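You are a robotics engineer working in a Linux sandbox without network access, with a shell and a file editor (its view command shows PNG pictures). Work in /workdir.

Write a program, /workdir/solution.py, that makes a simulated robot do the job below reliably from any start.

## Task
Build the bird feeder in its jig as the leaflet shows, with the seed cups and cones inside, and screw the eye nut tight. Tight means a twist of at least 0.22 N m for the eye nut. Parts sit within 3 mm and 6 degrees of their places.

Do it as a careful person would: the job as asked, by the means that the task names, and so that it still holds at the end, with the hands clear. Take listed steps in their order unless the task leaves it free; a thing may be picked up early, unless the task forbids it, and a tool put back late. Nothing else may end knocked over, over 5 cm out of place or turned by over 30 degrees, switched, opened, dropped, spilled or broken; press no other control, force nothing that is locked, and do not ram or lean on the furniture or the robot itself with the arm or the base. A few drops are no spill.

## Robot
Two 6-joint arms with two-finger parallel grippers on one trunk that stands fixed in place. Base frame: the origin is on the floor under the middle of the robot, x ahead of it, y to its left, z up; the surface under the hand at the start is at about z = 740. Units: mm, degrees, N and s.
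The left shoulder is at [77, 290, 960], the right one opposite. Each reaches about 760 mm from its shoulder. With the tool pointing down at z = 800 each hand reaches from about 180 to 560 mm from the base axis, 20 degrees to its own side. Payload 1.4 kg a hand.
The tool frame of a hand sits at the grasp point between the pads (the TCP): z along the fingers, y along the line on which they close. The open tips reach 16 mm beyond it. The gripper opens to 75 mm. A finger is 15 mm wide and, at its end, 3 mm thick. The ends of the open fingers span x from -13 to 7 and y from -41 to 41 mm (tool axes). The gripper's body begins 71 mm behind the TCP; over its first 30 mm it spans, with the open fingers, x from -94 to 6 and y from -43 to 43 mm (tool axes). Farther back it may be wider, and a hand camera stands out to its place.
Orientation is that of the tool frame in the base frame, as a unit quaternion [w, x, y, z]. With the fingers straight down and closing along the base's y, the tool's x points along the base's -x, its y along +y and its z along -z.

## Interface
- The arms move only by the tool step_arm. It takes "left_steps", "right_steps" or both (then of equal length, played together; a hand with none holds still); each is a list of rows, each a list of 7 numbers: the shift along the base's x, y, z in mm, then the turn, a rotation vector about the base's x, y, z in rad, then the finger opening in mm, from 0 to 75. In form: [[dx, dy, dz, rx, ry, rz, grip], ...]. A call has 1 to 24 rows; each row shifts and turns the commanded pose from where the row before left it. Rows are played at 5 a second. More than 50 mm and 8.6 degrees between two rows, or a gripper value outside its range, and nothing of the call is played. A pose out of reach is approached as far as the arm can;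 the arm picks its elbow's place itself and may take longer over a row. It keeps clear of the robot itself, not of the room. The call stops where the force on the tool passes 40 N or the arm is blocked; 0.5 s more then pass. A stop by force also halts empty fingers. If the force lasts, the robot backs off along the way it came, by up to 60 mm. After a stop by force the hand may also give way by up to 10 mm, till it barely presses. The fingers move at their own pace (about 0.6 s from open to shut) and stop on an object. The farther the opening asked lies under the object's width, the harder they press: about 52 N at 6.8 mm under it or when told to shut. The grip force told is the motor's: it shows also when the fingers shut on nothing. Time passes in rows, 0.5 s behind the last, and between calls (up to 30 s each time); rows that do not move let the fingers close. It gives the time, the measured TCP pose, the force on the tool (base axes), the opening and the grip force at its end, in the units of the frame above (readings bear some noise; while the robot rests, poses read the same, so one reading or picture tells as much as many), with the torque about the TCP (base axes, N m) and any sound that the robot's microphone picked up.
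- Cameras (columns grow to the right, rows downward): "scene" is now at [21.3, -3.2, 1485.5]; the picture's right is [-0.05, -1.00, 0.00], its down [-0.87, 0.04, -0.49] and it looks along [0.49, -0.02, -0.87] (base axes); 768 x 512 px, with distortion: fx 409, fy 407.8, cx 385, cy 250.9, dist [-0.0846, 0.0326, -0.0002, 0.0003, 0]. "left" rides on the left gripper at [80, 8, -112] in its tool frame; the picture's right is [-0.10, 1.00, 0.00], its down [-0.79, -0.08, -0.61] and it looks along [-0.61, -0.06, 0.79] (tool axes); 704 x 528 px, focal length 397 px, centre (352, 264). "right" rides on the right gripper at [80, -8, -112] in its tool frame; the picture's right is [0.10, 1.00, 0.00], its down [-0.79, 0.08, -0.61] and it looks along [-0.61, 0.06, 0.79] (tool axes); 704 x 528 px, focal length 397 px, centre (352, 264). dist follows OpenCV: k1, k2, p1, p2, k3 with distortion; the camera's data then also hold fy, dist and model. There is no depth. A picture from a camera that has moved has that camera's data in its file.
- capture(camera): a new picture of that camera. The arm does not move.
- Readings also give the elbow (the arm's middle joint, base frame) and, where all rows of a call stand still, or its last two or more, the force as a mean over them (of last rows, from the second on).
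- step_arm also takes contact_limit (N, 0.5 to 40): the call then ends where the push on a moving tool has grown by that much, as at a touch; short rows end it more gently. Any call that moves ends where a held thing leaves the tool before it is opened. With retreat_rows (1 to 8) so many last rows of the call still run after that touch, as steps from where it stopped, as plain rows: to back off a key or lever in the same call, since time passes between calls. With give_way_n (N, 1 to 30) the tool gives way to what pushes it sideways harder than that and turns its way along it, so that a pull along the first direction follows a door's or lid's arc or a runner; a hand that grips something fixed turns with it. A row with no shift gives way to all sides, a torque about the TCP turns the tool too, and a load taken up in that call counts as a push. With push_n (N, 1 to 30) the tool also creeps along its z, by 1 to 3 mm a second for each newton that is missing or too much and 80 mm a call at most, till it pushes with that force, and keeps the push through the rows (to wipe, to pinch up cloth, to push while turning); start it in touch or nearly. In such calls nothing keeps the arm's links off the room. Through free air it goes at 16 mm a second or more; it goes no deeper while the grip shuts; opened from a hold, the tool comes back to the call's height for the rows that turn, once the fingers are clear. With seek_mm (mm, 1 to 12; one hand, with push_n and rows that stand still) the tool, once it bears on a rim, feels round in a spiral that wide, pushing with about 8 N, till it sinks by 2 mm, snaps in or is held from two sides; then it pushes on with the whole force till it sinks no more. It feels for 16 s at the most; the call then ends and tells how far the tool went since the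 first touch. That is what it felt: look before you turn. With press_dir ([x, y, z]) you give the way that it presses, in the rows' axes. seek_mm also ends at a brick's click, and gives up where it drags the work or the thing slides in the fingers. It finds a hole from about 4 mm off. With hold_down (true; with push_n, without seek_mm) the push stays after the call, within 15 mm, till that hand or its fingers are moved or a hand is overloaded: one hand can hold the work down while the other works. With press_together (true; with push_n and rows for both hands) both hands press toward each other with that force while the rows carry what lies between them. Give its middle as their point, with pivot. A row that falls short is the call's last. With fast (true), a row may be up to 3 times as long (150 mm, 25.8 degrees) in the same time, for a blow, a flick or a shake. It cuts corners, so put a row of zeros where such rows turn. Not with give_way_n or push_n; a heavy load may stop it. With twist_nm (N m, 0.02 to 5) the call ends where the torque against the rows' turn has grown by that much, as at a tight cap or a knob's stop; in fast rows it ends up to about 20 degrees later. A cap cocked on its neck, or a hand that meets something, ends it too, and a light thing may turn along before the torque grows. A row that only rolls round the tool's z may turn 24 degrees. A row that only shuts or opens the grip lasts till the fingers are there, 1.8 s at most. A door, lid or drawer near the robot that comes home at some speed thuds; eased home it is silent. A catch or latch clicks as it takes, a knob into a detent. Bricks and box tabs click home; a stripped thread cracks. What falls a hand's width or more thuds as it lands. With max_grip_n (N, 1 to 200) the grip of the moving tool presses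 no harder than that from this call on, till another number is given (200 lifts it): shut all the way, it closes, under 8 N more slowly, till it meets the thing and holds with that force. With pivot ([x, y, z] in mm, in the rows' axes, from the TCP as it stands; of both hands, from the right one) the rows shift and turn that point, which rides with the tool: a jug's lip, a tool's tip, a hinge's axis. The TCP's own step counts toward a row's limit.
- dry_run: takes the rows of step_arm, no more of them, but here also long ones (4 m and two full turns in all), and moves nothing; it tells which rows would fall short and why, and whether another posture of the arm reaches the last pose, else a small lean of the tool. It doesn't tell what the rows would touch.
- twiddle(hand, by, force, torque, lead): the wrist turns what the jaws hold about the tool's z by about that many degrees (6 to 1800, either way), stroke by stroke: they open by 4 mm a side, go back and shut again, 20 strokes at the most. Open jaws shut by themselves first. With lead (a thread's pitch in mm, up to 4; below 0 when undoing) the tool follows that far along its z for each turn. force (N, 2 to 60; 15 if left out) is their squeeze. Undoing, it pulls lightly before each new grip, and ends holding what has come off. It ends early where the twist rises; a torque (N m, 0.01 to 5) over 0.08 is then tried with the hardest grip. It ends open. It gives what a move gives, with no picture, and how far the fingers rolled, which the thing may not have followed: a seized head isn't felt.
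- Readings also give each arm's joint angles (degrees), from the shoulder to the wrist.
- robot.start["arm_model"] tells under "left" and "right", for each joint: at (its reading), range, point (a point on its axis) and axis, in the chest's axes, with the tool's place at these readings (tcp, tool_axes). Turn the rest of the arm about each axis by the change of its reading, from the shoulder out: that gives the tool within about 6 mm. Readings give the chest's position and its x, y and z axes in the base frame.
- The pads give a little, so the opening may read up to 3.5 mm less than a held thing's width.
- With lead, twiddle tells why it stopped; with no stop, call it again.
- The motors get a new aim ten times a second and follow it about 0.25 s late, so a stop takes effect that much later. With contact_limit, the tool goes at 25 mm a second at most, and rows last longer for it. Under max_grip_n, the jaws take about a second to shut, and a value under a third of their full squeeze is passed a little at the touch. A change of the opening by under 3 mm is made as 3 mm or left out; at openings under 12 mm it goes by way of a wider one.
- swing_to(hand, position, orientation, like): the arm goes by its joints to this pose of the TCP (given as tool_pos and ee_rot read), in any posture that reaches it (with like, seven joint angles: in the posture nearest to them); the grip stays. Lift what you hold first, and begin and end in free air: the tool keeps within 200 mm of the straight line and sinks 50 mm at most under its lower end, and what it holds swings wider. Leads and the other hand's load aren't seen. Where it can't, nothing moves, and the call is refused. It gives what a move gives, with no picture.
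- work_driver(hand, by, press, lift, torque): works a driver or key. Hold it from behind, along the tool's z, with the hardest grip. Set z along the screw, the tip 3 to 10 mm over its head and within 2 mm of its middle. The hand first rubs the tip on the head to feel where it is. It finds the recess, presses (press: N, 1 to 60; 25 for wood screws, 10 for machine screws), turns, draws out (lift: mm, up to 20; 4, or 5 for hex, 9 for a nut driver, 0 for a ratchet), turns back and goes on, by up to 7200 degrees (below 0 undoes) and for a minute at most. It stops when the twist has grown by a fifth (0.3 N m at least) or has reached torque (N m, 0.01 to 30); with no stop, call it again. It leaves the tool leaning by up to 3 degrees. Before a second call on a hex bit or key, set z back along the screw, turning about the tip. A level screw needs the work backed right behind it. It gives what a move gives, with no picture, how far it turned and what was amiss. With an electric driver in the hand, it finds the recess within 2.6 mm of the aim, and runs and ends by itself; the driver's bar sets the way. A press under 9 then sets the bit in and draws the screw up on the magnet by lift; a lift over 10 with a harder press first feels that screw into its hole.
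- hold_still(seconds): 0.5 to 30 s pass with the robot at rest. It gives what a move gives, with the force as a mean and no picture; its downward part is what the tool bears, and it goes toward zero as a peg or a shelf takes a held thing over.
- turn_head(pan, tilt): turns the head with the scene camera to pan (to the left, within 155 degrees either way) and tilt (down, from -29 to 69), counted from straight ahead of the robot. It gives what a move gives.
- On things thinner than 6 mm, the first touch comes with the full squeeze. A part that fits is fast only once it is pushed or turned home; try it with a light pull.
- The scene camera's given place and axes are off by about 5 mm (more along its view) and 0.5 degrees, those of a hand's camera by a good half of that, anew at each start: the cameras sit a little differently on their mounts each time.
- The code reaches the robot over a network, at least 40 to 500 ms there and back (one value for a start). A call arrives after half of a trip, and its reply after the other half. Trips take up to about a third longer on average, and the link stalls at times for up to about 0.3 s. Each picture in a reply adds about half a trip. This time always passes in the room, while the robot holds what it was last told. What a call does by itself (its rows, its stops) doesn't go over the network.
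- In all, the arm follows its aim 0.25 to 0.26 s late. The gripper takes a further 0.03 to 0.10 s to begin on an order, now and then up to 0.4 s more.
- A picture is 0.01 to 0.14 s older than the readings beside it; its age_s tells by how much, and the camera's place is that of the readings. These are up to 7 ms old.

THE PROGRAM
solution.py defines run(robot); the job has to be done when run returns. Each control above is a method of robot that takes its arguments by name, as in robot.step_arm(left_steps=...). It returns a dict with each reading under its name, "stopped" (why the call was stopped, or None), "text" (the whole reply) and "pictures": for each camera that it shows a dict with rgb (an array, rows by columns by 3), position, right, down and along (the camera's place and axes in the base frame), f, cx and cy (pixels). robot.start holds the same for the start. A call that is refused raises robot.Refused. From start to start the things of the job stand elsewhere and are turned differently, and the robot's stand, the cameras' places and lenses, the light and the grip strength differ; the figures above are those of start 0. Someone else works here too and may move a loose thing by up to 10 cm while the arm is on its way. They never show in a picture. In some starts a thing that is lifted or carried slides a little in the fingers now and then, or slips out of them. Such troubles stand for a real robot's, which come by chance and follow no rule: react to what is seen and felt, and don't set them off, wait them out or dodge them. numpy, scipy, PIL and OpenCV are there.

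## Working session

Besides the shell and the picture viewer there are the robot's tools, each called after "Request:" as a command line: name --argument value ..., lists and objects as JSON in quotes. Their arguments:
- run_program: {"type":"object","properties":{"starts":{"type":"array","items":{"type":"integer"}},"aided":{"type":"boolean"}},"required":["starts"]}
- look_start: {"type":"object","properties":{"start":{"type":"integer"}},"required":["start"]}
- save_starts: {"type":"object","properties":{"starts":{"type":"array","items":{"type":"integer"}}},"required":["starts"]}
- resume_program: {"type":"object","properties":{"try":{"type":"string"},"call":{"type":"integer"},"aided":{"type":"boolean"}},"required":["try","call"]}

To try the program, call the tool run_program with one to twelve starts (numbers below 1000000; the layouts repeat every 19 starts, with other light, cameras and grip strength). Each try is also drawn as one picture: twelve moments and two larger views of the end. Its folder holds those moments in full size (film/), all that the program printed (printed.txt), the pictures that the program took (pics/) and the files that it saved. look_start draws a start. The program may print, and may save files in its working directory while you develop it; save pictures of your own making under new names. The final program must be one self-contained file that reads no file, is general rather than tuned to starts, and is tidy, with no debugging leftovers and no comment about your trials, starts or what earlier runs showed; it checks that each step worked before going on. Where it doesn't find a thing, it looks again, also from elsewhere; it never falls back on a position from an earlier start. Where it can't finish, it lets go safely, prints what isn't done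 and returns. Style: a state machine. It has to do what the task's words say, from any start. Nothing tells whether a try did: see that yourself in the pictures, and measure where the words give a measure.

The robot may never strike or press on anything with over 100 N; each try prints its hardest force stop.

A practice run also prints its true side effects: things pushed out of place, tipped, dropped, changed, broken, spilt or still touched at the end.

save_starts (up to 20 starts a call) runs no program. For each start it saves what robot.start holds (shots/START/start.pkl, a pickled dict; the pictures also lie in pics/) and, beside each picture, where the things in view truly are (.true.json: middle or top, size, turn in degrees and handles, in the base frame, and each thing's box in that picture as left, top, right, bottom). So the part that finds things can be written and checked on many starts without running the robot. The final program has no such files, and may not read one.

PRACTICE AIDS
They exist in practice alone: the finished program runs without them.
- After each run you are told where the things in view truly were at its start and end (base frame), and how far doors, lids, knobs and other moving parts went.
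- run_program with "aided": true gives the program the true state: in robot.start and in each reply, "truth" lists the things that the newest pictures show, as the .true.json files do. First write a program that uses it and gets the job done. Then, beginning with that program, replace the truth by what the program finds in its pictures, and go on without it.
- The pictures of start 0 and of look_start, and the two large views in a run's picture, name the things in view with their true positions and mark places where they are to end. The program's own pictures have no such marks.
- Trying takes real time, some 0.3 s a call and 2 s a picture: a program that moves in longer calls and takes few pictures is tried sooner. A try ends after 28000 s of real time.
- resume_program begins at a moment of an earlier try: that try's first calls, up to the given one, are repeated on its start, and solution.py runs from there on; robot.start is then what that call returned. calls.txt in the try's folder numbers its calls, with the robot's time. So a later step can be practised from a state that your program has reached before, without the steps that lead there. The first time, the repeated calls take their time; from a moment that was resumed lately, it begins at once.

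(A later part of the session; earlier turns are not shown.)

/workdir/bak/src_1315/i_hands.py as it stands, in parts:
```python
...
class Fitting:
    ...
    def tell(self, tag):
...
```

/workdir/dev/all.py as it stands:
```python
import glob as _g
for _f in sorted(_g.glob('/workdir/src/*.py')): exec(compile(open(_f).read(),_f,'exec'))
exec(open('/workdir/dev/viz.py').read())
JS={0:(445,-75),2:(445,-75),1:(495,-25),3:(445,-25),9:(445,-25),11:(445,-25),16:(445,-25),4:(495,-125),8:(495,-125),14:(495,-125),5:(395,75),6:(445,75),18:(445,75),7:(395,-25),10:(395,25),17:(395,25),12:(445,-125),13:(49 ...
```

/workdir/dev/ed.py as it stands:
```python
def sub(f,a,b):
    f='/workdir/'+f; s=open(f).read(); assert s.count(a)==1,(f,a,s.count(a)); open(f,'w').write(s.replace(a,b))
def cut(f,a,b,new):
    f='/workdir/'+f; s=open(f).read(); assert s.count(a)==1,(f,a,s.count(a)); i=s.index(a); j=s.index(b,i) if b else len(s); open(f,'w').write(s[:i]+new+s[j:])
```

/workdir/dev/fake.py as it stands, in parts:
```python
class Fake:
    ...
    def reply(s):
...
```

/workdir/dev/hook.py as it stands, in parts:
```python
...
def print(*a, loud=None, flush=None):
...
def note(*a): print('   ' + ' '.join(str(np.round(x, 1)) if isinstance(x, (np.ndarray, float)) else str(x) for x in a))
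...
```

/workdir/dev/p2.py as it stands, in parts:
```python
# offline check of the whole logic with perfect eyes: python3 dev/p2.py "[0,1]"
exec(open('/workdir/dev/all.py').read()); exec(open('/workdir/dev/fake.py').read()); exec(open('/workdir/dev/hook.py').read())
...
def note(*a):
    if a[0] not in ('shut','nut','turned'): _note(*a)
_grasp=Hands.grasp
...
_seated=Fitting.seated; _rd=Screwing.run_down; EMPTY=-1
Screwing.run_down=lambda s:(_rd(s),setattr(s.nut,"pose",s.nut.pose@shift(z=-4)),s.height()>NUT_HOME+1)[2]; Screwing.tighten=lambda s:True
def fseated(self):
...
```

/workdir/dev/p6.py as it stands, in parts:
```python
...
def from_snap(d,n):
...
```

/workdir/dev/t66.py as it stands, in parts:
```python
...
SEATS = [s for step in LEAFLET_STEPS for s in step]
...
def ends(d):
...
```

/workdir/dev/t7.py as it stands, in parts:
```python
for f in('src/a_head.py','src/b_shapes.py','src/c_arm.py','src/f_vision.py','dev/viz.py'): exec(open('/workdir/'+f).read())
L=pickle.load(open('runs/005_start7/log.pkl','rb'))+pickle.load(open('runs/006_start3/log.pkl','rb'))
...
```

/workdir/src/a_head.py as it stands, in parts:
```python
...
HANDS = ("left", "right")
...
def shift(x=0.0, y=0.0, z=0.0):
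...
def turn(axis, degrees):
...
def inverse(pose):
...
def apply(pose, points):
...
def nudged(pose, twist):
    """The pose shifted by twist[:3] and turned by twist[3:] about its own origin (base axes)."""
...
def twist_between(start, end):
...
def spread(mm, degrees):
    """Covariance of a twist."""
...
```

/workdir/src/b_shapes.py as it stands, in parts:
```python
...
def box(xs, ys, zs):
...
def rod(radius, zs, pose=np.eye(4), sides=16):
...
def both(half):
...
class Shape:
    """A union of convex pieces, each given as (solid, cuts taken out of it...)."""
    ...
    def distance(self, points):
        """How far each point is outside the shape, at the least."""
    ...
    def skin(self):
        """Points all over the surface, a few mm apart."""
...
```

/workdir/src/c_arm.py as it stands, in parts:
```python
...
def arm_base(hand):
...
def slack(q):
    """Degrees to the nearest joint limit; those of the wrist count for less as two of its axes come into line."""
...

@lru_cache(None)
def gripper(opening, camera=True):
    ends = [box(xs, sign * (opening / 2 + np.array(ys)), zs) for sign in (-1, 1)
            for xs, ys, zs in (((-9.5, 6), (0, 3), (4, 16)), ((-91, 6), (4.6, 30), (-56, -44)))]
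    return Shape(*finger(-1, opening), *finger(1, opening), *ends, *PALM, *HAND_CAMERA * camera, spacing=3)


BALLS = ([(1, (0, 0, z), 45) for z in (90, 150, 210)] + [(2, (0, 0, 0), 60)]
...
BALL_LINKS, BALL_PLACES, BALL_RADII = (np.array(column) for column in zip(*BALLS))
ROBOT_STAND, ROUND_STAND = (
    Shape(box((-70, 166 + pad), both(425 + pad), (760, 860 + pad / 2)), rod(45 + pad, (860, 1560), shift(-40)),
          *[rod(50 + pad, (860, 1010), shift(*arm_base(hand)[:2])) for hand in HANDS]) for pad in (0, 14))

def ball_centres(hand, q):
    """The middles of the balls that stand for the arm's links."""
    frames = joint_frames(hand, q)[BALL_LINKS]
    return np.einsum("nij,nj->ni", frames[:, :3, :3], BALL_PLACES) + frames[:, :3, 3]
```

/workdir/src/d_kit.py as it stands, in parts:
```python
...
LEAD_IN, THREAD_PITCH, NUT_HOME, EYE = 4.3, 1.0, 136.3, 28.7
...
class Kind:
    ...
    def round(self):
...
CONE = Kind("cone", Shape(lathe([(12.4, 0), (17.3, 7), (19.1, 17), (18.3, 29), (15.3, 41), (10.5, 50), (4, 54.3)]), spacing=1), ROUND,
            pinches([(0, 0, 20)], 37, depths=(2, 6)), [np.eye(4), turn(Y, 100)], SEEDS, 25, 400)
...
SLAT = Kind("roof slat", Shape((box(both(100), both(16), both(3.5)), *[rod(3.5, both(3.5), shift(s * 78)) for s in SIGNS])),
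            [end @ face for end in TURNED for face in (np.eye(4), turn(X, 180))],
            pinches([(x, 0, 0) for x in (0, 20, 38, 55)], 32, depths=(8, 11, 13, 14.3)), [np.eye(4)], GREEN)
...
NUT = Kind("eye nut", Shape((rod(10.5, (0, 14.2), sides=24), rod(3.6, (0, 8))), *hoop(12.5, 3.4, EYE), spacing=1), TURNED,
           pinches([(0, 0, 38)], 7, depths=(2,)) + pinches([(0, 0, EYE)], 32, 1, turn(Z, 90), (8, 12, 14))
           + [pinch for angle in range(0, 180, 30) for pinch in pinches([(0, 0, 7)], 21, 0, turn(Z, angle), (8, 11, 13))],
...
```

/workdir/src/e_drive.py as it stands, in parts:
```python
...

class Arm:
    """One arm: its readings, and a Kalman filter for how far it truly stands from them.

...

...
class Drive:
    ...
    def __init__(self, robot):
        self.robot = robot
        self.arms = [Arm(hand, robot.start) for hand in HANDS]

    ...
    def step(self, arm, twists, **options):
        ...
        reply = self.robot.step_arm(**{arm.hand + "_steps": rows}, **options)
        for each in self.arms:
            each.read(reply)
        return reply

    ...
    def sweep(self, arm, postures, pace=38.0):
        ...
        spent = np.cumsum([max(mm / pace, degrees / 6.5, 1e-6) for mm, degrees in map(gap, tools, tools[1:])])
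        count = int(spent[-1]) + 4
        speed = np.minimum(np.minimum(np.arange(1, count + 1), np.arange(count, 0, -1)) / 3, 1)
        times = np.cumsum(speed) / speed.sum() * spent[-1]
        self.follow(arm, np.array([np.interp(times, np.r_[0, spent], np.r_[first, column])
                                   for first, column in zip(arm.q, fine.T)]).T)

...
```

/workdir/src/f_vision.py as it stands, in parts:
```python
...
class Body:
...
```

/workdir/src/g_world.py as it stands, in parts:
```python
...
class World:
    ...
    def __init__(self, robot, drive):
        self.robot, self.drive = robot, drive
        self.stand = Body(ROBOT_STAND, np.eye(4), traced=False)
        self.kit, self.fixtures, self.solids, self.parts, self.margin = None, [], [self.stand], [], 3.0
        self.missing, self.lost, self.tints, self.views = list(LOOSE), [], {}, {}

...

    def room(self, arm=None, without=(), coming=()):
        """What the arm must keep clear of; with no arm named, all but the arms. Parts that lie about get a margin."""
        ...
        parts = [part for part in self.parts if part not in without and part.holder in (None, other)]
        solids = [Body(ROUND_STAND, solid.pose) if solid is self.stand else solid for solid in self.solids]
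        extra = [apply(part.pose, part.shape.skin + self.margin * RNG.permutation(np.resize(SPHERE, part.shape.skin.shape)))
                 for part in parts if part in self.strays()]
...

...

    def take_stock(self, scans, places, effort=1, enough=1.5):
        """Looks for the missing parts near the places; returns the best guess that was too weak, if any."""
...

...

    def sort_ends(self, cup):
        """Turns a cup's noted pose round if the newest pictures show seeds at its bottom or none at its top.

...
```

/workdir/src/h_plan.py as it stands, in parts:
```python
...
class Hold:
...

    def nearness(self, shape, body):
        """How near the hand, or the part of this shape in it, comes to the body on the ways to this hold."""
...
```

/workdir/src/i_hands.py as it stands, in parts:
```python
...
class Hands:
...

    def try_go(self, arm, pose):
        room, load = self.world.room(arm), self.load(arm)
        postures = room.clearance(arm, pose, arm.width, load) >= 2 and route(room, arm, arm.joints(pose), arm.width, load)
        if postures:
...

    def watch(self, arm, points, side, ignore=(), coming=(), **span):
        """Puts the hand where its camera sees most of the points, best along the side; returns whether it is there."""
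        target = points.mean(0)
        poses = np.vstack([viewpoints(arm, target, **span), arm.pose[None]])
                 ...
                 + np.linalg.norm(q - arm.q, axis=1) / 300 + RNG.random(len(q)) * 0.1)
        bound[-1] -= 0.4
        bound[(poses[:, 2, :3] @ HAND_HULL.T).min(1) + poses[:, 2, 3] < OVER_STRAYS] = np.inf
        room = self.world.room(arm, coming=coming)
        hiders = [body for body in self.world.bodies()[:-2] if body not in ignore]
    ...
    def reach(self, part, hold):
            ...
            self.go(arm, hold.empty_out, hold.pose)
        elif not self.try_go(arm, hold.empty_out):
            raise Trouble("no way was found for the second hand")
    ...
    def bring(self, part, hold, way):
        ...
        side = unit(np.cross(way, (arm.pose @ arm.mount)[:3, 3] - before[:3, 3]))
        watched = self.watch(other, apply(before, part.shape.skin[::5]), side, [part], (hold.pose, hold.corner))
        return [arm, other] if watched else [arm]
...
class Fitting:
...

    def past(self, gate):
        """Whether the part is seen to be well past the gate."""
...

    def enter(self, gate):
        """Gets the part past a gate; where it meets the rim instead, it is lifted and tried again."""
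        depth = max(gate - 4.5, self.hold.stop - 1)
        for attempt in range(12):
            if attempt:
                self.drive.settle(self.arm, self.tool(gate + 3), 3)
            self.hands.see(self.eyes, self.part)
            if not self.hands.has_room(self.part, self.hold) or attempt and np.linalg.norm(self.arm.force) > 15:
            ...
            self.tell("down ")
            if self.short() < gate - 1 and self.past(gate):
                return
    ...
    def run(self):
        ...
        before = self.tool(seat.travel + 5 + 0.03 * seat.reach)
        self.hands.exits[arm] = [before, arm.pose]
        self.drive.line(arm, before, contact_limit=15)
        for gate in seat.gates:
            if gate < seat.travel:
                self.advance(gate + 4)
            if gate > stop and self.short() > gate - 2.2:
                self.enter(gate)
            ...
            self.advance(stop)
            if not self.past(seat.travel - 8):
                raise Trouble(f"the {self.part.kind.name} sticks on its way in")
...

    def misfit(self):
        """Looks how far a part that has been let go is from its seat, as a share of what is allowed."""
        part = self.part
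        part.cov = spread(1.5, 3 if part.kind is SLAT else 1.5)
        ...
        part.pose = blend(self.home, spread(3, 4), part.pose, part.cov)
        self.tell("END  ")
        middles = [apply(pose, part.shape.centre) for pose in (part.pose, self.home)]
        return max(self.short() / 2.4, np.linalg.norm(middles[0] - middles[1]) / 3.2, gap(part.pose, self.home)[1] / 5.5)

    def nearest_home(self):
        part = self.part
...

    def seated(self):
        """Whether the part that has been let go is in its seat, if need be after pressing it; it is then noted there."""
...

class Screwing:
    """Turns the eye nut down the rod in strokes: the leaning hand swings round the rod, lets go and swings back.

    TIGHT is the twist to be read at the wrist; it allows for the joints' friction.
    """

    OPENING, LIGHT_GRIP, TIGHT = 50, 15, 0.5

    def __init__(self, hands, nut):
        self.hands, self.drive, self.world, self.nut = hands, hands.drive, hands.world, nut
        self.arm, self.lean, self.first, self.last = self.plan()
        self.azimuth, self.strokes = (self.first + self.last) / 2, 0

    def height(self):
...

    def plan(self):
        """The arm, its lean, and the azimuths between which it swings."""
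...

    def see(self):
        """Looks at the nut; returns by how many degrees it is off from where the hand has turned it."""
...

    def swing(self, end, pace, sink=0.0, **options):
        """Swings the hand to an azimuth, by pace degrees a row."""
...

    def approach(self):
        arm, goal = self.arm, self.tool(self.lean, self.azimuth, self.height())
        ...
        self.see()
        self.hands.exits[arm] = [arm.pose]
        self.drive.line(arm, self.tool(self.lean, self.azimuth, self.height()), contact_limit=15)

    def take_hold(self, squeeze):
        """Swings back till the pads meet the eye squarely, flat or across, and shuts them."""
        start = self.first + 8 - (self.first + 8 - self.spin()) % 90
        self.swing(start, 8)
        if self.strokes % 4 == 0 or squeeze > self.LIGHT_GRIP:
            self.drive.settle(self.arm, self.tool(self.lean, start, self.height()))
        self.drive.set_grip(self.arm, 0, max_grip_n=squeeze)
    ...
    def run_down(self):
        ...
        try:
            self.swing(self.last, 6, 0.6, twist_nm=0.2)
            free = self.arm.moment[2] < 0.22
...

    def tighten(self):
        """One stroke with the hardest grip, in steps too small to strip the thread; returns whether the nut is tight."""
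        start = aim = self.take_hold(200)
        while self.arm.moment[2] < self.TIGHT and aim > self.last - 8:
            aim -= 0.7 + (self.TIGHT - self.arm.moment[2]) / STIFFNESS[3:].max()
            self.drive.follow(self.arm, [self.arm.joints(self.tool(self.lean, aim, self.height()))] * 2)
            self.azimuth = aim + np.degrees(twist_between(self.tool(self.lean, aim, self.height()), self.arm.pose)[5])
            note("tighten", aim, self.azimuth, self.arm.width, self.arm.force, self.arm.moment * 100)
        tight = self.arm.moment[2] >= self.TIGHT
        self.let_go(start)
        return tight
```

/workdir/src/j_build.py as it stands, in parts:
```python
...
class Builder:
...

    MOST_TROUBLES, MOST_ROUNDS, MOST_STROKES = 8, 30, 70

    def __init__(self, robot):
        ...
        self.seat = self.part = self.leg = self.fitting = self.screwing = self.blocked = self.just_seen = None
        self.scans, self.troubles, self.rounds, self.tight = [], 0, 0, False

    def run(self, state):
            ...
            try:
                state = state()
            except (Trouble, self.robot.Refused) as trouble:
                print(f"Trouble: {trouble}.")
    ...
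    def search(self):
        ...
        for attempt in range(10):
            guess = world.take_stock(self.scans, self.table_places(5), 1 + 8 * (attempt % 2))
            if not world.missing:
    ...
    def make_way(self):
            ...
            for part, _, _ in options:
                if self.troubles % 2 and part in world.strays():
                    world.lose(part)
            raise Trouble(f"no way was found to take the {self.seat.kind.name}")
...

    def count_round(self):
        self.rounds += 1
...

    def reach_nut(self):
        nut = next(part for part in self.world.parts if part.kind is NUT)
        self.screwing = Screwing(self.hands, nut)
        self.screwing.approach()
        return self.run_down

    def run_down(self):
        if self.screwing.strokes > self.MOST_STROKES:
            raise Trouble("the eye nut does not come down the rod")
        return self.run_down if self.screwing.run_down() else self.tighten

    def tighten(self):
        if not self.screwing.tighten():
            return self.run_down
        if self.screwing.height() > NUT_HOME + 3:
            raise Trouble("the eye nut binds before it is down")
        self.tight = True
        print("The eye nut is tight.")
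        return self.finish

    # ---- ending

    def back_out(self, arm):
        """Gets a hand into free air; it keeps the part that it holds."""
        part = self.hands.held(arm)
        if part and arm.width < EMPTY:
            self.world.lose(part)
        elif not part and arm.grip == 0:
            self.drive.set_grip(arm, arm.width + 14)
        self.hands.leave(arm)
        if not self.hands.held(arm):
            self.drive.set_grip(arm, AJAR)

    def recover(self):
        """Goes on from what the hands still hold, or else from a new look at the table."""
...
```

```bash
cd /workdir; grep -B24 "no room" runs/027_start139/notes.txt | head -14 | cut -c1-200; python3 dev/t63.py runs/027_start139 490 499 504; python3 dev/t43.py runs/027_start139 0 1 2 499 500 504 505; cat > dev/t72.py <<'E'
__name__='x'; exec(open('/workdir/dev/p6.py').read())
for d,n in (('141',542),('147',541)):
    b=from_snap('runs/027_start'+d,n); w=b.world; print(b.carry().__name__); t=b.leg.taker; g=b.leg.second; b.hands.go(g.arm,g.pose)
    room=w.room(t.arm); print('w',t.arm.width,'q',t.arm.q,'goal',t.arm.joints(t.empty_out))
    for z in (60,80,100,120): print(z,room.clearance(t.arm,t.pose@shift(z=-z),t.arm.width),room.clear_of(gripper(round(t.arm.width)),t.pose@shift(z=-z)),end=' | ')
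    print('here',room.around(t.arm,t.arm.q,t.arm.width), bool(route(room,t.arm,t.arm.joints(t.empty_out),t.arm.width)))
E
python3 dev/t72.py
```

```text
      look r#468 d1.0/0.1 | [ 0.9  0.3 -0.5  1.1 -0.1  0.1] s0.87
   shut [ 0.9  0.3 -0.9  0.1  0.3 -0.2] 13.6 14 [0.2 0.1 0.4]
      look r#473 d0.3/0.0 | [-0.8  0.  -0.2  0.7  0.1  0.1] s0.81
   -- fit ridge beam [  41 -358   25] for 12 call 473 cost 2.3 right g [-0.3 -0.2  1.3] z [ 0.6  0.  -0.8] [ 0.   0.6 -0.8] stop 0 sl 48  0s
      look r#476 d2.7/0.3 l#477 d0.7/0.3 | [-0.6  3.8 -0.2  0.4 -1.   0. ] s0.79
      look r#479 d1.3/0.1 l#480 d0.4/0.1 | [ 0.4  1.  -1.1  0.1  1.1  0. ] s0.74
   hover [ -1.2  -0.4 -70.1  -1.3  -0.4 -70.9] tilt [-0.3  0.1  0. ] F [0.9 1.3 0.8]
   down  [ -0.1   0.2 -65.2  -0.2   0.2 -66.7] tilt [-0.5  0.1  0. ] F [-1.3 -3.5  4.4]
      look r#484 d0.6/0.2 l#485 d0.3/0.1 | [ 0.9  0.2  0.1 -0.   0.2 -0.1] s0.75
   hover [  0.6  -0.7 -68.    0.3  -0.7 -66.9] tilt [0.4 0.3 0.1] F [ 1.3  0.7 -0.2]
   rub   [  2.1  -1.8 -59.    2.1  -1.8 -56.7] tilt [0.8 0.4 0. ] F [ 1.5  1.1 -0.3]
   down  [  1.7  -1.5 -59.8   1.4  -1.5 -57.9] tilt [0.7 0.3 0.1] F [-1.2 -1.3 -1.3]
      look r#490 d1.2/0.2 l#491 d0.3/0.1 | [ 0.5  1.   0.9  0.2 -0.6 -0. ] s0.73
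   seen  [  1.1  -0.4 -60.5   0.7  -0.4 -59.1] tilt [ 0.5 -0.3  0.1] F [-1.2 -1.3 -1.3]
(490, 'right') tool in kit [[0.01, -1.0, 0.02, -0.68], [-0.77, 0.0, 0.64, -1.55], [-0.64, -0.02, -0.77, 154.07]] q [ 39.  39.  66.  42.  60. -41.]
    3.8 base tool [ 6. -3. 11.] kit [  3.   1. 141.]
    40.1 other tool [-180.  117.  -75.] kit [-121.   89.  325.]
    65.5 gable tool [ 95.   8. -15.] kit [ -8. -84. 104.]
(499, 'right') tool in kit [[0.0, -1.0, 0.01, 0.46], [-0.76, 0.0, 0.65, -0.32], [-0.65, -0.01, -0.76, 148.97]] q [ 39.  40.  67.  40.  59. -40.]
    3.7 base tool [ 9.  3. 10.] kit [ -3.  -1. 135.]
    41.8 other tool [-183.  120.  -75.] kit [-121.   89.  324.]
    62.0 gable tool [ 92.   9. -21.] kit [ -8. -84. 104.]
(504, 'right') tool in kit [[-0.0, -1.0, 0.01, 0.79], [-0.72, 0.01, 0.69, 0.75], [-0.69, -0.0, -0.72, 147.73]] q [ 38.  39.  71.  35.  57. -39.]
    3.5 base tool [4. 3. 1.] kit [ -3.  -1. 144.]
    49.9 other tool [-186.  123.  -67.] kit [-121.   89.  325.]
    57.8 gable tool [ 91.   9. -27.] kit [ -8. -84. 104.]
   -- hand_over roof slat [-104  266  190] for 14 call 542 cost 10.6 right g [-27.6  -0.1  12.5] z [ 0.4  0.9 -0.1] [ 0.4  0.9 -0.1] stop 0.0 sl 25 HANDOVER 9s
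hand_over
w 14.0 q [-32.14   1.73  99.32  69.58  90.52 -29.48] goal [-12.63  24.86  98.18  70.09  24.23  28.59]Traceback (most recent call last):
  File "/workdir/dev/t72.py", line 5, in <module>
    for z in (60,80,100,120): print(z,room.clearance(t.arm,t.pose@shift(z=-z),t.arm.width),room.clear_of(gripper(round(t.arm.width)),t.pose@shift(z=-z)),end=' | ')
                              ~~~~~^^^^^^^^^^^^^^^^^^^^^^^^^^^^^^^^^^^^^^^^^^^^^^^^^^^^^^^^^^^^^^^^^^^^^^^^^^^^^^^^^^^^^^^^^^^^^^^^^^^^^^^^^^^^^^^^^^^^^^^^^^^^^^^^
TypeError: print() got an unexpected keyword argument 'end'
```

View /workdir/pics/z.png

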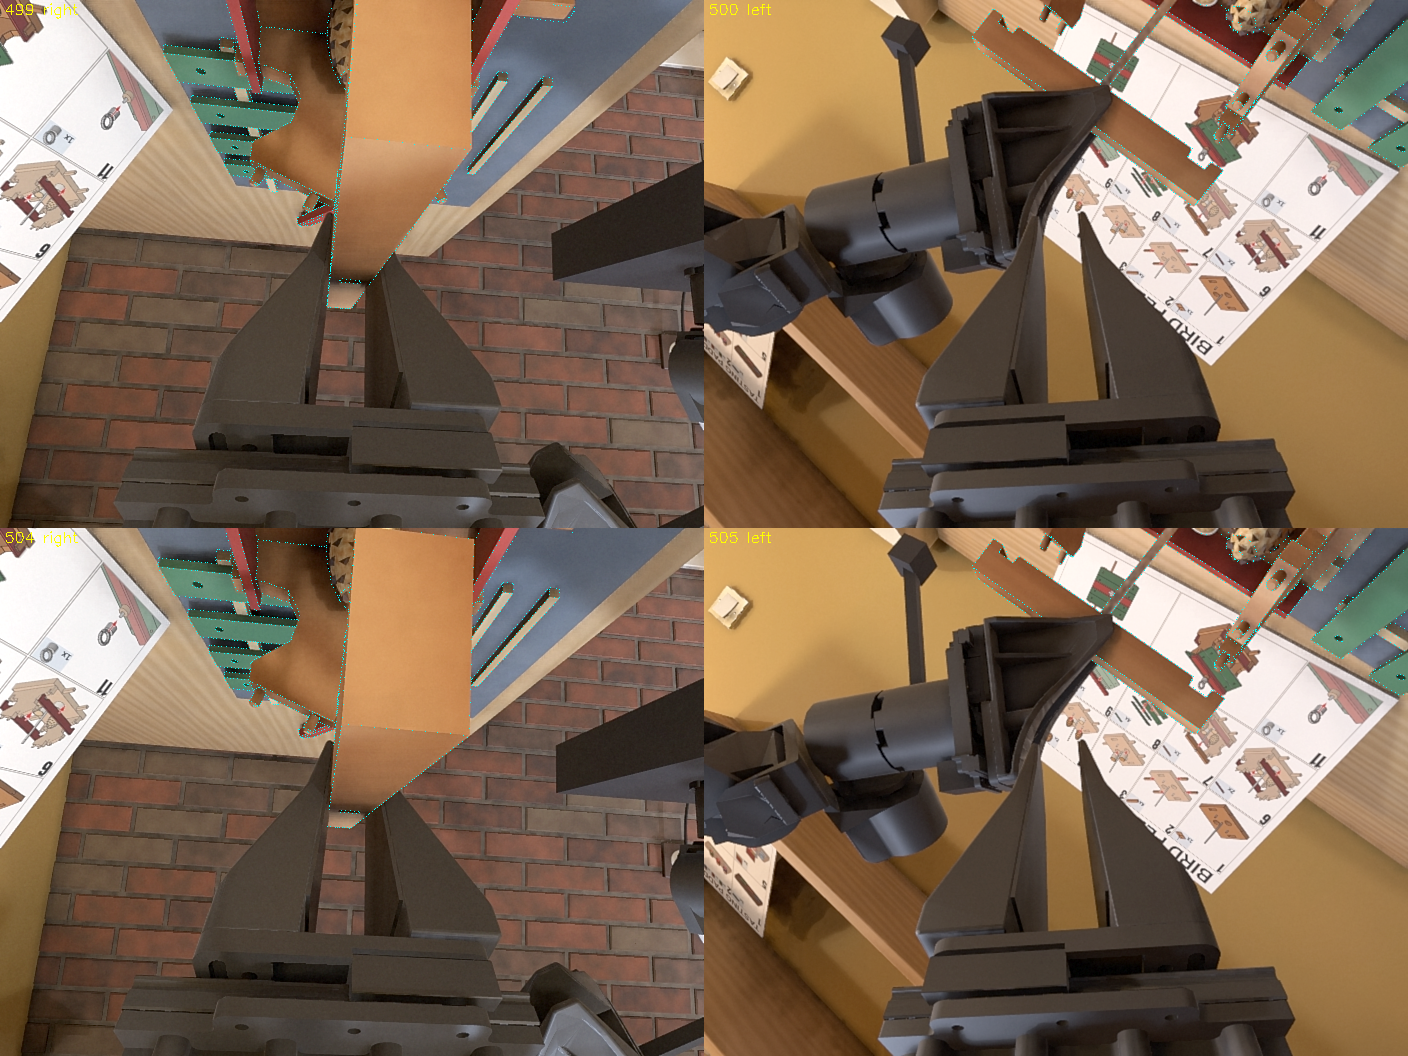

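```bash
cd /workdir; sed -i "s/,end=' | ')/)/; s/(('141',542),('147',541))/(('141',542),)/" dev/t72.py; python3 dev/t72.py; cat src/a_head.py | head -30; grep -n "class Trace" -A75 src/f_vision.py
```

```text
   -- hand_over roof slat [-104  266  190] for 14 call 542 cost 10.6 right g [-27.6  -0.1  12.5] z [ 0.4  0.9 -0.1] [ 0.4  0.9 -0.1] stop 0.0 sl 25 HANDOVER 9s
hand_over
w 14.0 q [-32.14   1.73  99.32  69.58  90.52 -29.48] goal [-12.63  24.86  98.18  70.09  24.23  28.59]
60 0.84023094 0.8479738
80 3.7624283 3.7706366
100 6.6962824 6.704113
120 -inf 14.0
here 14.0 True
"""Builds the bird feeder in its jig, step by step as the leaflet shows."""
import contextlib
import copy
import heapq
import itertools
from dataclasses import dataclass
from functools import cached_property, lru_cache

import cv2
import numpy as np
from scipy.sparse.csgraph import dijkstra
from scipy.spatial import ConvexHull, cKDTree
from scipy.spatial.transform import Rotation

HANDS = ("left", "right")
X, Y, Z = np.eye(3)
RNG = np.random.default_rng(1)
SPHERE = Rotation.random(120, random_state=1).apply(Z)


# ---------------------------------------------------------------- poses (4 x 4, mm)

def unit(v):
    return v / np.maximum(np.linalg.norm(v, axis=-1, keepdims=True), 1e-9)


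def rotation(vector):
    return cv2.Rodrigues(np.asarray(vector, float))[0]


122:class Trace:
123-    """The model edges that a view should show, as points in their bodies' frames."""
124-
125-    def __init__(self, view, bodies, traced=None, pitch=4.0, edges=None):
126-        self.view, self.bodies = view, bodies
127-        self.place, self.tangent, self.owner = edges or shown_edges(view, bodies, traced, pitch)
128-        self.update()
129-
130-    def update(self):
131-        poses = np.array([body.pose for body in self.bodies])[self.owner]
132-        self.points = np.einsum("nij,nj->ni", poses[:, :3, :3], self.place) + poses[:, :3, 3]
133-        self.pixels = self.view.project(self.points)
134-        self.motion = self.view.pixel_motion(self.points)
135-        self.along = unit(np.einsum("nij,njk,nk->ni", self.motion, poses[:, :3, :3], self.tangent))
136-        self.across = self.along[:, ::-1] * (-1, 1)
137-
138-    def of(self, bodies):
139-        return np.isin(self.owner, [i for i, body in enumerate(self.bodies) if body in bodies])
140-
141-    def bins(self):
142-        return (np.arctan2(self.across[:, 1], self.across[:, 0]) / np.pi * View.BINS).round().astype(int) % View.BINS
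143-
144-    def jacobian(self, origin):
145-        """Pixel motion for a twist of the points about the origin: n x 2 x 6."""
146-        return np.concatenate([self.motion, np.cross((self.points - origin)[:, None], self.motion)], axis=2)
147-
148-    def measure(self, reach):
149-        """Finds the picture's edges across each model edge: their offsets and how clear they are."""
150-        steps = np.arange(-reach - 2, reach + 3)
151-        grid = self.pixels[:, None] + steps[:, None] * self.across[:, None]
152-        profile = sum(self.view.sample(self.view.channels, grid + k * self.along[:, None]) for k in (-1.5, 0, 1.5)) / 3
153-        slope = np.linalg.norm(profile[:, 2:] - profile[:, :-2], axis=2) / 2
154-        before, here, after = slope[:, :-2], slope[:, 1:-1], slope[:, 2:]
155-        contrast = np.maximum(here - 0.6, 0) / (profile[:, 2:-2, 0] + 25)
156-        self.clarity = np.where((here >= before) & (here > after), contrast ** 2 / (contrast ** 2 + 0.018 ** 2), 0)
157-        self.offsets = steps[2:-2] + 0.5 * (after - before) / np.maximum(2 * here - before - after, 1e-6)
158-        self.anchor, self.normal = self.pixels.copy(), self.across.copy()
159-        return self
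160-
161-    def match(self, width):
162-        """For each point, the offset to the likeliest edge and the weight that it deserves."""
163-        offsets = self.offsets - ((self.pixels - self.anchor) * self.normal).sum(1)[:, None]
164-        likely = self.clarity * np.exp(-0.5 * (offsets / width) ** 2)
165-        rows, best = np.arange(len(offsets)), likely.argmax(1)
166-        return offsets[rows, best], likely[rows, best] ** 2 / (likely.sum(1) + 0.05)
167-
168-    def support(self, bodies=None):
169-        """How well the picture's edges bear the model out (0 to 1), and over how many points."""
170-        chosen = np.ones(len(self.owner), bool) if bodies is None else self.of(bodies)
171-        if not chosen.any():
172-            return 0.0, 0
173-        return self.match(1.0)[1][chosen].mean(), int(chosen.sum())
174-
175-
176-def search(traces, movers, origin, cov, count=1500):
177-    """The twist about the origin, drawn from cov, that lays the movers' edges best on those of the pictures."""
178-    root = np.linalg.cholesky(cov + 1e-12 * np.eye(6))
179-    sets = []
180-    for trace in traces:
181-        chosen = np.flatnonzero(trace.of(movers))
182-        if len(chosen) > 5:
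183-            chosen = chosen[np.linspace(0, len(chosen) - 1, min(len(chosen), 260)).astype(int)]
184-            sets.append((trace.view, trace.pixels[chosen].astype(np.float32),
185-                         (trace.jacobian(origin)[chosen] @ root).reshape(-1, 6).astype(np.float32), trace.bins()[chosen]))
186-    if not sets:
187-        return np.zeros(6)
188-    stacked = np.vstack([motion for _, _, motion, _ in sets])
189-    values, vectors = np.linalg.eigh(2 * stacked.T @ stacked / len(stacked))
190-    draws = np.vstack([np.zeros(6), 1.2 * RNG.standard_normal((count, 6))])
191-    widest = np.sqrt(values[-1])
192-    for blur in [b for b in (8, 4) if widest > 1.5 * b] + [2, 2, 1, 1]:
193-        score = -0.002 * (draws ** 2).sum(1)
194-        for view, pixels, motion, bins in sets:
195-            tried = pixels + (draws.astype(np.float32) @ motion.T).reshape(len(draws), -1, 2)
196-            score += view.edge_at(tried, bins, blur).sum(1) * 2 / len(stacked)
197-        best = draws[np.argsort(-score)[:count // 40]]
```

```bash
cd /workdir; cat > dev/e70.py <<'E'
exec(open('/workdir/dev/ed.py').read())
# stand
cut('src/c_arm.py','ROBOT_STAND, ROUND_STAND = (','\n\n\ndef ball_centres','''

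@lru_cache(None)
def robot_stand(pad=0, front=0):
    """The stand with the arms' feet, grown by a pad, and at its front by another."""
    return Shape(box((-70, 166 + front), both(425 + pad), (760, 860 + pad / 2)), rod(45 + pad, (860, 1560), shift(-40)),
                 *[rod(50 + pad, (860, 1010), shift(*arm_base(hand)[:2])) for hand in HANDS])''')
sub('src/g_world.py','Body(ROBOT_STAND, np.eye(4), traced=False)','Body(robot_stand(), np.eye(4), traced=False)')
sub('src/g_world.py','''        solids = [Body(ROUND_STAND, solid.pose) if solid is self.stand else solid for solid in self.solids]
''','''        solids = [self.padded_stand() if solid is self.stand else solid for solid in self.solids]
''')
sub('src/g_world.py','''    def room(self, arm=None''','''    def padded_stand(self):
        """The robot's stand with a margin, which at its front leaves out the parts that lie close to it."""
        stand = self.stand
        gaps = [stand.shape.distance(apply(inverse(stand.pose) @ part.pose, part.shape.corners)).min() for part in self.parts]
        return Body(robot_stand(14, int(np.clip(min(gaps, default=np.inf) - 6, 0, 14))), stand.pose)

    def room(self, arm=None''')
sub('src/g_world.py','def take_stock(self, scans, places, effort=1, enough=1.5):','def take_stock(self, scans, places, effort, enough):')
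sub('src/j_build.py','1 + 8 * (attempt % 2))','1 + 8 * (attempt % 2), max(2 - 0.15 * attempt, 1.5))')
# support of a pose
sub('src/g_world.py','''    def sort_ends(self, cup):''','''    def support_at(self, part, pose):
        """How well the newest pictures would bear out the part in this pose."""
        trial = Part(part.shape, pose, spread(0.6, 0.6), kind=part.kind)
        bodies = [trial if body is part else body for body in self.bodies()]
        traces = [Trace(view, bodies, [trial], 2) for view in self.views.values()]
        adjust(traces, [trial], (1.4, 1, 1), priors={trial: pose})
        return borne_out(traces, trial)

    def sort_ends(self, cup):''')
sub('src/g_world.py','self.missing, self.lost, self.tints, self.views = list(LOOSE), [], {}, {}','self.missing, self.lost, self.tints, self.views, self.support = list(LOOSE), [], {}, {}, 0.0')
# clock
sub('src/e_drive.py','''        self.robot = robot
        self.arms''','''        self.robot, self.time = robot, 0.0
        self.arms''')
sub('src/e_drive.py','''        for each in self.arms:
            each.read(reply)
''','''        self.time = reply["time_s"] - self.robot.start["time_s"]
        for each in self.arms:
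            each.read(reply)
''')
sub('src/j_build.py','MOST_TROUBLES, MOST_ROUNDS, MOST_STROKES = 8, 30, 70','MOST_TROUBLES, MOST_ROUNDS, MOST_STROKES, MOST_SECONDS = 8, 30, 60, 3300')
sub('src/j_build.py','''                state = state()
''','''                state = state() if self.drive.time < self.MOST_SECONDS else self.finish()
''')
# watcher
sub('src/h_plan.py','''    def nearness(self, shape, body):''','''    def passes(self):
        """Poses on the ways to this hold for the empty and the loaded hand; the last one is at the corner."""
        return [nudged(a, twist_between(a, b) * share) for a, b in ((self.pose, self.empty_out), (self.corner, self.loaded_out))
                for share in (2 / 3, 1 / 3, 0)]

    def nearness(self, shape, body):''')
sub('src/i_hands.py','side, [part], (hold.pose, hold.corner))','side, [part], hold.passes())')
sub('src/i_hands.py','''    def try_go(self, arm, pose):
        room, load = self.world.room(arm), self.load(arm)
        postures = room.clearance(arm, pose, arm.width, load) >= 2 and''','''    def try_go(self, arm, pose, need=2):
        room, load = self.world.room(arm), self.load(arm)
        postures = room.clearance(arm, pose, arm.width, load) >= need and''')
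sub('src/i_hands.py','elif not self.try_go(arm, hold.empty_out):','elif not self.try_go(arm, hold.empty_out, -3):')
sub('src/i_hands.py','''    def watch(self, arm, points, side, ignore=(), coming=(), **span):
        """Puts the hand where its camera sees most of the points, best along the side; returns whether it is there."""
''','''    def watch(self, arm, points, side, ignore=(), coming=(), anew=False, **span):
        """Puts the hand where its camera sees most of the points, best along the side; returns whether it is there.

        It keeps clear of the poses that the other hand is coming to. Anew, it looks from elsewhere than now.
        """
''')
sub('src/i_hands.py','''        bound[-1] -= 0.4
''','''        bound[-1] -= 0.4
        bound[anew & (np.linalg.norm(sight - sight[-1], axis=1) < 120)] = np.inf
''')
# fitting
sub('src/i_hands.py','''        self.hands.exits[arm] = [before, arm.pose]
        self.drive.line(arm, before, contact_limit=15)
        for gate in seat.gates:
            if gate < seat.travel:
                self.advance(gate + 4)
''','''        self.hands.exits[arm] = [arm.pose]
        self.drive.line(arm, before, contact_limit=15)
        self.hands.exits[arm].insert(0, before)
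        for gate in seat.gates:
            if gate < seat.travel:
                self.advance(gate + 4)
                if self.short() > gate + 9:
                    raise Trouble(f"the {self.part.kind.name} sticks on its way in")
''')
cut('src/i_hands.py','    def past(self, gate):','    def enter(self','''    def past(self, mark):
        """Whether the part is seen to be less than that far short of home."""
        self.hands.see(self.eyes, self.part)
        self.tell("seen ")
        return self.short() < mark

''')
sub('src/i_hands.py','''        """Gets the part past a gate; where it meets the rim instead, it is lifted and tried again."""
        depth = max(gate - 4.5, self.hold.stop - 1)
''','''        """Gets the part past a gate; where it meets the rim instead, it is lifted and tried again.

        Where the fingers may come to rest on a neighbour just past the gate, less and less depth will do.
        """
        depth, hindered = max(gate - 4.5, self.hold.stop - 1), self.hold.stop > max(gate - 5, 0)
''')
sub('src/i_hands.py','if self.short() < gate - 1 and self.past(gate):','if self.short() < gate - 1 and self.past(gate - max(2.2 - 0.5 * attempt * hindered, 1)):')
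sub('src/i_hands.py','if not self.past(seat.travel - 8):','if not self.past(seat.travel - 10):')
sub('src/i_hands.py','''        self.tell("END  ")
''','''        self.tell("END  ")
        if doubted and part.kind is SLAT and self.world.support_at(part, self.home) > max(self.world.support - 0.05, 0.6):
            part.pose = self.home
            note("home is borne out")
''')
sub('src/i_hands.py','''    def misfit(self):
        """Looks how far a part that has been let go is from its seat, as a share of what is allowed."""
''','''    def misfit(self, doubted):
        """Looks how far a part that has been let go is from its seat, as a share of what is allowed.

        A slat's roll shows poorly, so in doubt one that fits the pictures as well at home counts as being there.
        """
''')
cut('src/i_hands.py','    def seated(self):','\n\nclass Screwing','''    def look_anew(self):
        """Moves the hands so that their cameras see the part from elsewhere."""
        points = apply(self.home, self.part.shape.skin[::5])
        moved_eyes = [arm for arm, side in ((self.arm, self.home[:3, 0]), (self.drive.other(self.arm), Z))
                      if self.hands.watch(arm, points, side, [self.part], anew=True)]
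        self.eyes = moved_eyes or self.eyes

    def seated(self):
        """Whether the part that has been let go is in its seat; it is then noted there.

        If it is not well in, it is pressed where that can be done, or else looked at from elsewhere.
        """
        part, pressable = self.part, self.part.kind in PRESSABLE
        for attempt, enough in enumerate((0.55, 0.8, 1, 1, 1)):
            misfit = self.misfit(attempt > 0)
            if misfit < enough or attempt == 4:
                break
            pressable = pressable and attempt < 2 and misfit < 5 and self.short() > 0 and self.press()
            if not pressable and misfit < 1:
                break
            if not pressable:
                self.look_anew()
        if misfit < 1:
            part.seat, part.pose, part.traced = self.seat, self.home, part.kind is not CONE
        return misfit < 1
''')
sub('src/j_build.py','''                if self.troubles % 2 and part in world.strays():
''','''                if self.troubles % 2 and part in world.strays() and not self.at_seat(part):
''')
sub('src/j_build.py','''    def count_round(self):''','''    def at_seat(self, part):
        middles = [apply(pose, part.shape.centre) for pose in (part.pose, self.world.kit @ self.seat.pose)]
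        return np.linalg.norm(middles[0] - middles[1]) < 12

    def count_round(self):''')
# screwing
sub('src/i_hands.py','''        self.arm, self.lean, self.first, self.last = self.plan()
        self.azimuth, self.strokes = (self.first + self.last) / 2, 0
''','''        self.arm = self.lean = self.first = self.last = self.azimuth = None
        self.strokes = 0
''')
cut('src/i_hands.py','    def plan(self):','    def see(self):','''    def swings(self, azimuths, counts):
        """The swings over so many steps of the azimuths, each as its cost, the arm, its lean, and where it begins and ends."""
        room = self.world.room(None, [self.nut])
        for arm, lean in itertools.product(self.drive.arms, range(20, 70, 5)):
            tools = np.array([[self.tool(lean, azimuth, height) for azimuth in azimuths] for height in (self.height(), NUT_HOME)])
            costs = stretch(slack(arm.joints(tools)).min(0) - 4) + (lean / 45) ** 2
            costs += [cramp(room.clearance(arm, tool, self.OPENING) - 5) if cost < 9 else 0 for tool, cost in zip(tools[1], costs)]
            costs += 1.5 * ((arm, lean) != (self.arm, self.lean))
            yield from ((costs[k:k + count + 1].max() + 15 / count, arm, lean, azimuths[k + count], azimuths[k])
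                        for count in counts for k in range(len(azimuths) - count))

    def take_up(self, swings):
        """Brings the hand of the cheapest swing to the nut, unless it is there already."""
        cost, arm, lean, self.first, self.last = min(swings, key=lambda swing: swing[0])
        note("swing", cost, arm.hand, lean, self.first, self.last)
        if cost > 18:
            raise Trouble("no hand can turn the eye nut")
        if (arm, lean) != (self.arm, self.lean):
            if self.arm:
                self.hands.leave(self.arm)
            self.arm, self.lean, self.azimuth = arm, lean, (self.first + self.last) / 2
            self.approach()

    def plan_run_down(self):
        self.take_up(self.swings(self.AZIMUTHS, (9, 18)))

    def plan_tightening(self):
        """Picks a swing that begins with the pads flat on the eye; across it they slip, so that serves only for a short way."""
        spin, choices = self.spin(), []
        for cost, *swing in self.swings(self.AZIMUTHS + (spin + 5) % 10 - 5, (2, 3, 4, 6, 9)):
            angle, length = round(swing[2] - spin) % 180, round(swing[2] - swing[3])
            if angle == 0 or angle == 90 and length == 30:
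                choices.append((cost + 6 * (angle == 90), *swing))
        self.take_up(choices)

''')
sub('src/i_hands.py','''    OPENING, LIGHT_GRIP, TIGHT = 50, 15, 0.5
''','''    OPENING, LIGHT_GRIP, SLACK, TIGHT = 50, 15, 0.17, 0.5
    AZIMUTHS = np.arange(-140, 141, 10)
''')
sub('src/i_hands.py','    TIGHT is the twist to be read at the wrist; it allows for the joints\' friction.','    SLACK and TIGHT are twists as they are read at the wrist; they allow for the joints\' friction.')
cut('src/i_hands.py','    def tighten(self):',None,'''    def tighten(self):
        """One stroke with the hardest grip, in steps too small to strip the thread; returns the twists read on the way."""
        self.plan_tightening()
        start = aim = self.take_hold(200)
        twists = [0.0]
        while twists[-1] < self.TIGHT and aim > self.last - 2 and abs(self.arm.width - self.held_width) < 2:
            aim -= 0.7 + (self.TIGHT - max(twists[-1], 0.1)) / STIFFNESS[3:].max()
            tool = self.tool(self.lean, aim, self.height())
            self.drive.follow(self.arm, [self.arm.joints(tool)] * 2)
            self.azimuth = aim + np.degrees(twist_between(tool, self.arm.pose)[5])
            twists.append(self.arm.moment[2])
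            note("tighten", aim, self.azimuth, self.arm.width, self.arm.force, self.arm.moment * 100)
        self.let_go(start)
        return twists
''')
sub('src/i_hands.py','''        twists = [0.0]
        while twists[-1] < self.TIGHT and aim > self.last - 2 and abs(self.arm.width - self.held_width) < 2:''','''        twists, width = [0.0], self.arm.width
        while twists[-1] < self.TIGHT and aim > self.last - 2 and abs(self.arm.width - width) < 2:''')
cut('src/j_build.py','    def reach_nut(self):','    # ---- ending','''    def reach_nut(self):
        nut = next(part for part in self.world.parts if part.kind is NUT)
        self.screwing = Screwing(self.hands, nut)
        self.screwing.plan_run_down()
        return self.run_down

    def count_stroke(self):
        self.strokes += 1
        if self.strokes > self.MOST_STROKES:
            self.troubles = self.MOST_TROUBLES
            raise Trouble("the eye nut does not get tight")

    def run_down(self):
        self.count_stroke()
        return self.run_down if self.screwing.run_down() else self.tighten

    def tighten(self):
        self.count_stroke()
        twists = self.screwing.tighten()
        if twists[-1] >= Screwing.TIGHT:
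            return self.check_nut
        if len(twists) < 20 or np.mean(twists[-6:]) > Screwing.SLACK:
            return self.tighten
        self.screwing.plan_run_down()
        return self.run_down

    def check_nut(self):
        if self.screwing.height() > NUT_HOME + 4:
            raise Trouble("the eye nut binds before it is down")
        self.tight = True
        print("The eye nut is tight.")
        return self.finish

''')
sub('src/j_build.py','self.scans, self.troubles, self.rounds, self.tight = [], 0, 0, False','self.scans, self.troubles, self.rounds, self.strokes, self.tight = [], 0, 0, 0, False')
E
python3 dev/e70.py; grep -n "class Part" -A50 src/*.py | cut -d- -f3- | head -70; grep -n "time_s" dev/fake.py; cat dev/all.py | head -20; sed -n 108,125p src/c_arm.py
```

```text
src/g_find.py:6:class Part(Body):
    """A part of the kit.

    It is free after the travel against the way; it has a seat once it is in, and a holder while it is carried.
    """
    kind: Kind = None
    travel: float = 0.0
    way: tuple = (0, 0, -1)
    seat: Seat = None
    holder: Arm = None
    in_hand: np.ndarray = None
    gripped: np.ndarray = None
    width: float = 0.0

    def grip(self, arm, in_hand):
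        self.holder, self.width, self.traced, self.in_hand, self.gripped = arm, arm.width, False, in_hand, in_hand

    def turn_round(self, flip):
        self.pose = self.pose @ flip
        if self.holder:
            self.in_hand, self.gripped = self.in_hand @ flip, self.gripped @ flip

    def expect_in_hand(self, tool):
        """Sets where the part is to be expected in the tool; it can slide along the pads and pivot on them, and little else."""
        strayed = twist_between(np.eye(4), self.in_hand @ inverse(self.gripped))
        self.pose = tool @ nudged(np.eye(4), strayed * (1, 0.5, 1, 0.5, 1, 0.5)) @ self.gripped
        rows = lever(self.pose[:3, 3] - tool[:3, 3]) @ np.kron(np.eye(2), tool[:3, :3])
        self.cov = rows @ spread((1.4, 0.45, 1.4), (0.9, 2, 0.9)) @ rows.T


def likeness(features, tones):
    return np.max([np.exp(-0.5 * (((features - np.float32(mean)) / np.float32(size)) ** 2).sum(-1)) for mean, size in tones], axis=0)


def tone_features(view):
    logs = np.log(cv2.GaussianBlur(np.float32(view.rgb), (0, 0), 0.8) + 8)
    light = logs.mean(2)
    busy = cv2.GaussianBlur(abs(light - cv2.GaussianBlur(light, (0, 0), 2)), (0, 0), 2)
    return np.dstack([logs[..., 0] - logs[..., 1], logs[..., 1] - logs[..., 2], busy])


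class Scan:
    """What a located picture shows besides the bodies that are known."""

    def __init__(self, view, tint):
        self.view, self.bodies = view, []
        features = tone_features(view) - tint
        plain = 0.7 * likeness(features, BACKGROUND) + 0.16
        self.suits = {tones: np.int8(60 * np.log((likeness(features, tones) + 0.1) / plain)) for tones in TONES}
        angles = 2 * np.pi * np.arange(View.BINS) / View.BINS
        lines = np.einsum("khw,kc->hwc", view.edge_map(0.5), np.float32([np.cos(angles), np.sin(angles)]).T)
6:        r={'stopped':None,'text':'','time_s':s.t}
import glob as _g
for _f in sorted(_g.glob('/workdir/src/*.py')): exec(compile(open(_f).read(),_f,'exec'))
exec(open('/workdir/dev/viz.py').read())
JS={0:(445,-75),2:(445,-75),1:(495,-25),3:(445,-25),9:(445,-25),11:(445,-25),16:(445,-25),4:(495,-125),8:(495,-125),14:(495,-125),5:(395,75),6:(445,75),18:(445,75),7:(395,-25),10:(395,25),17:(395,25),12:(445,-125),13:(495,25),15:(495,-75)}
    return Shape(*finger(-1, opening), *finger(1, opening), *ends, *PALM, *HAND_CAMERA * camera, spacing=3)


BALLS = ([(1, (0, 0, z), 45) for z in (90, 150, 210)] + [(2, (0, 0, 0), 60)]
         + [(2, (-58 * (1 - k), 0, 14 + 238 * k), 44) for k in np.linspace(0, 1, 7)]
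         + [(3, (0, 0, 50), 42), (3, (-55, 0, WRIST_LINK), 42), (4, (0, 0, 0), 40)])
BALL_LINKS, BALL_PLACES, BALL_RADII = (np.array(column) for column in zip(*BALLS))


@lru_cache(None)
def robot_stand(pad=0, front=0):
    """The stand with the arms' feet, grown by a pad, and at its front by another."""
    return Shape(box((-70, 166 + front), both(425 + pad), (760, 860 + pad / 2)), rod(45 + pad, (860, 1560), shift(-40)),
                 *[rod(50 + pad, (860, 1010), shift(*arm_base(hand)[:2])) for hand in HANDS])


def ball_centres(hand, q):
    """The middles of the balls that stand for the arm's links."""
```

```bash
cd /workdir; cat > dev/e71.py <<'E'
exec(open('/workdir/dev/ed.py').read())
cut('src/i_hands.py','    def swing(self, end, pace','    def approach(self):','''    def move(self, azimuths, sink=0.0, **options):
        """Takes the hand through the azimuths, one a row."""
        tools = np.array([self.tool(self.lean, azimuth, self.height() - sink) for azimuth in azimuths])
        try:
            self.drive.follow(self.arm, self.arm.joints(tools), **options)
        finally:
            self.azimuth = azimuths[-1] + np.degrees(twist_between(tools[-1], self.arm.pose)[5])
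            self.hands.exits[self.arm] = [self.arm.pose @ shift(z=-35)]

    def swing(self, end, pace, **options):
        """Swings the hand to an azimuth, by pace degrees a row."""
        self.move(self.azimuth + eased(int(abs(end - self.azimuth) / pace) + 3) * (end - self.azimuth), **options)

''')
sub('src/i_hands.py','self.swing(self.last, 6, 0.6, twist_nm=0.2)','self.swing(self.last, 6, sink=0.6, twist_nm=0.2)')
sub('src/i_hands.py','''            tool = self.tool(self.lean, aim, self.height())
            self.drive.follow(self.arm, [self.arm.joints(tool)] * 2)
            self.azimuth = aim + np.degrees(twist_between(tool, self.arm.pose)[5])
''','''            self.move([aim] * 2)
''')
sub('src/e_drive.py','''        count = int(spent[-1]) + 4
        speed = np.minimum(np.minimum(np.arange(1, count + 1), np.arange(count, 0, -1)) / 3, 1)
        times = np.cumsum(speed) / speed.sum() * spent[-1]
''','''        times = eased(int(spent[-1]) + 4) * spent[-1]
''')
sub('src/e_drive.py','''class Arm:''','''def eased(count):
    """The share of a way that is done after each of so many rows, with a gentle start and end."""
    speed = np.minimum(np.minimum(np.arange(1, count + 1), np.arange(count, 0, -1)) / 3, 1)
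    return np.cumsum(speed) / speed.sum()


class Arm:''')
sub('dev/p2.py','Screwing.tighten=lambda s:True','''_ti=Screwing.tighten
def ftighten(s):
    s.n=getattr(s,'n',0)+1; out=_ti(s); return [0.3] if s.n<4 else [0.5]
Screwing.tighten=ftighten''')
sub('dev/p2.py','''s.height()>NUT_HOME+1)[2]; _ti''','''s.height()>NUT_HOME+1)[2]; _ti''')
sub('dev/p2.py',"('shut','nut','turned')","('shut','nut','turned','tighten')")
E
python3 dev/e71.py; cat > dev/t73.py <<'E'
__name__='x'; exec(open('/workdir/dev/p6.py').read())
# cup by the stand
b=from_snap('runs/027_start140',267); b.robot.start['time_s']=0; st=b.choose
for _ in range(8):
    try: st=st()
    except Trouble as t: print(t); break
    if b.seat is not SEATS[5] and b.seat is not SEATS[6]: break
# tightening
L=pickle.load(open('runs/027_start146/log.pkl','rb')); n=sorted(L['snaps'])[-1]
for spin in (91,100,30):
    b=from_snap('runs/027_start146',n); nut=[p for p in b.world.parts if p.kind is NUT][0]; nut.pose=b.world.kit@shift(z=138)@turn(Z,spin+90)
    for a in b.drive.arms: b.drive.set_grip(a,50); b.hands.exits[a]=[a.pose@shift(z=-35)]; b.hands.leave(a)
    t=time.time(); b.run(b.reach_nut); print(b.robot.t,time.time()-t)
E
time python3 dev/t73.py 2>&1 | cut -c1-200
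```

```text
   == take seed cup [-207  373  -37] for 5 call 267 cost 4.9 left g [-0.5  0.  36. ] z [-0.2  0.1 -1. ] [ 0.1  0.1 -1. ] stop 0 sl 29  8s
   -- fit seed cup [-200  371   74] for 5 call 273 cost 1.7 left g [-0.4 -0.6 37.4] z [-0.2  0.1 -1. ] [ 0.1  0.1 -1. ] stop 0 sl 28  0s
Put in: seed cup.
   == take cone [-120  -82  -31] for 6 call 284 cost 2.0 right g [ 0.2  0.  26.1] z [ 0.  -0.2 -1. ] [-0.2  0.  -1. ] stop 0 sl 25  6s
   -- fit cone [-121  -82    3] for 6 call 294 cost 0.8 right g [ 0.1 -0.5 26.4] z [ 0.  -0.2 -1. ] [-0.2  0.  -1. ] stop 0 sl 25  0s
   swing 4.1 left 35 10 -80
   swing 5.4 right 55 99.4 9.4
   swing 4.3 left 35 4.5 -85.5
   swing 4.5 right 40 89.8 -0.2
   swing 4.7 left 30 -5.0 -65.0
The eye nut is tight.
The bird feeder is built.
298.99999999999534 2.8833587169647217
   swing 4.1 left 35 10 -80
   swing 5.4 right 55 99.4 9.4
   swing 4.3 left 35 4.5 -85.5
   swing 4.5 right 40 89.8 -0.2
   swing 4.7 left 30 -5.0 -65.0
The eye nut is tight.
The bird feeder is built.
300.5999999999953 2.8139147758483887
   swing 4.1 left 35 10 -80
   swing 5.4 right 55 99.6 9.6
   swing 4.3 left 35 4.8 -85.2
   swing 4.5 right 45 90.0 0.0
   swing 4.7 left 30 -4.8 -64.8
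The eye nut is tight.
The bird feeder is built.
297.1999999999953 2.722553014755249
real	0m21.361s
user	0m36.674s
sys	0m0.420s
```

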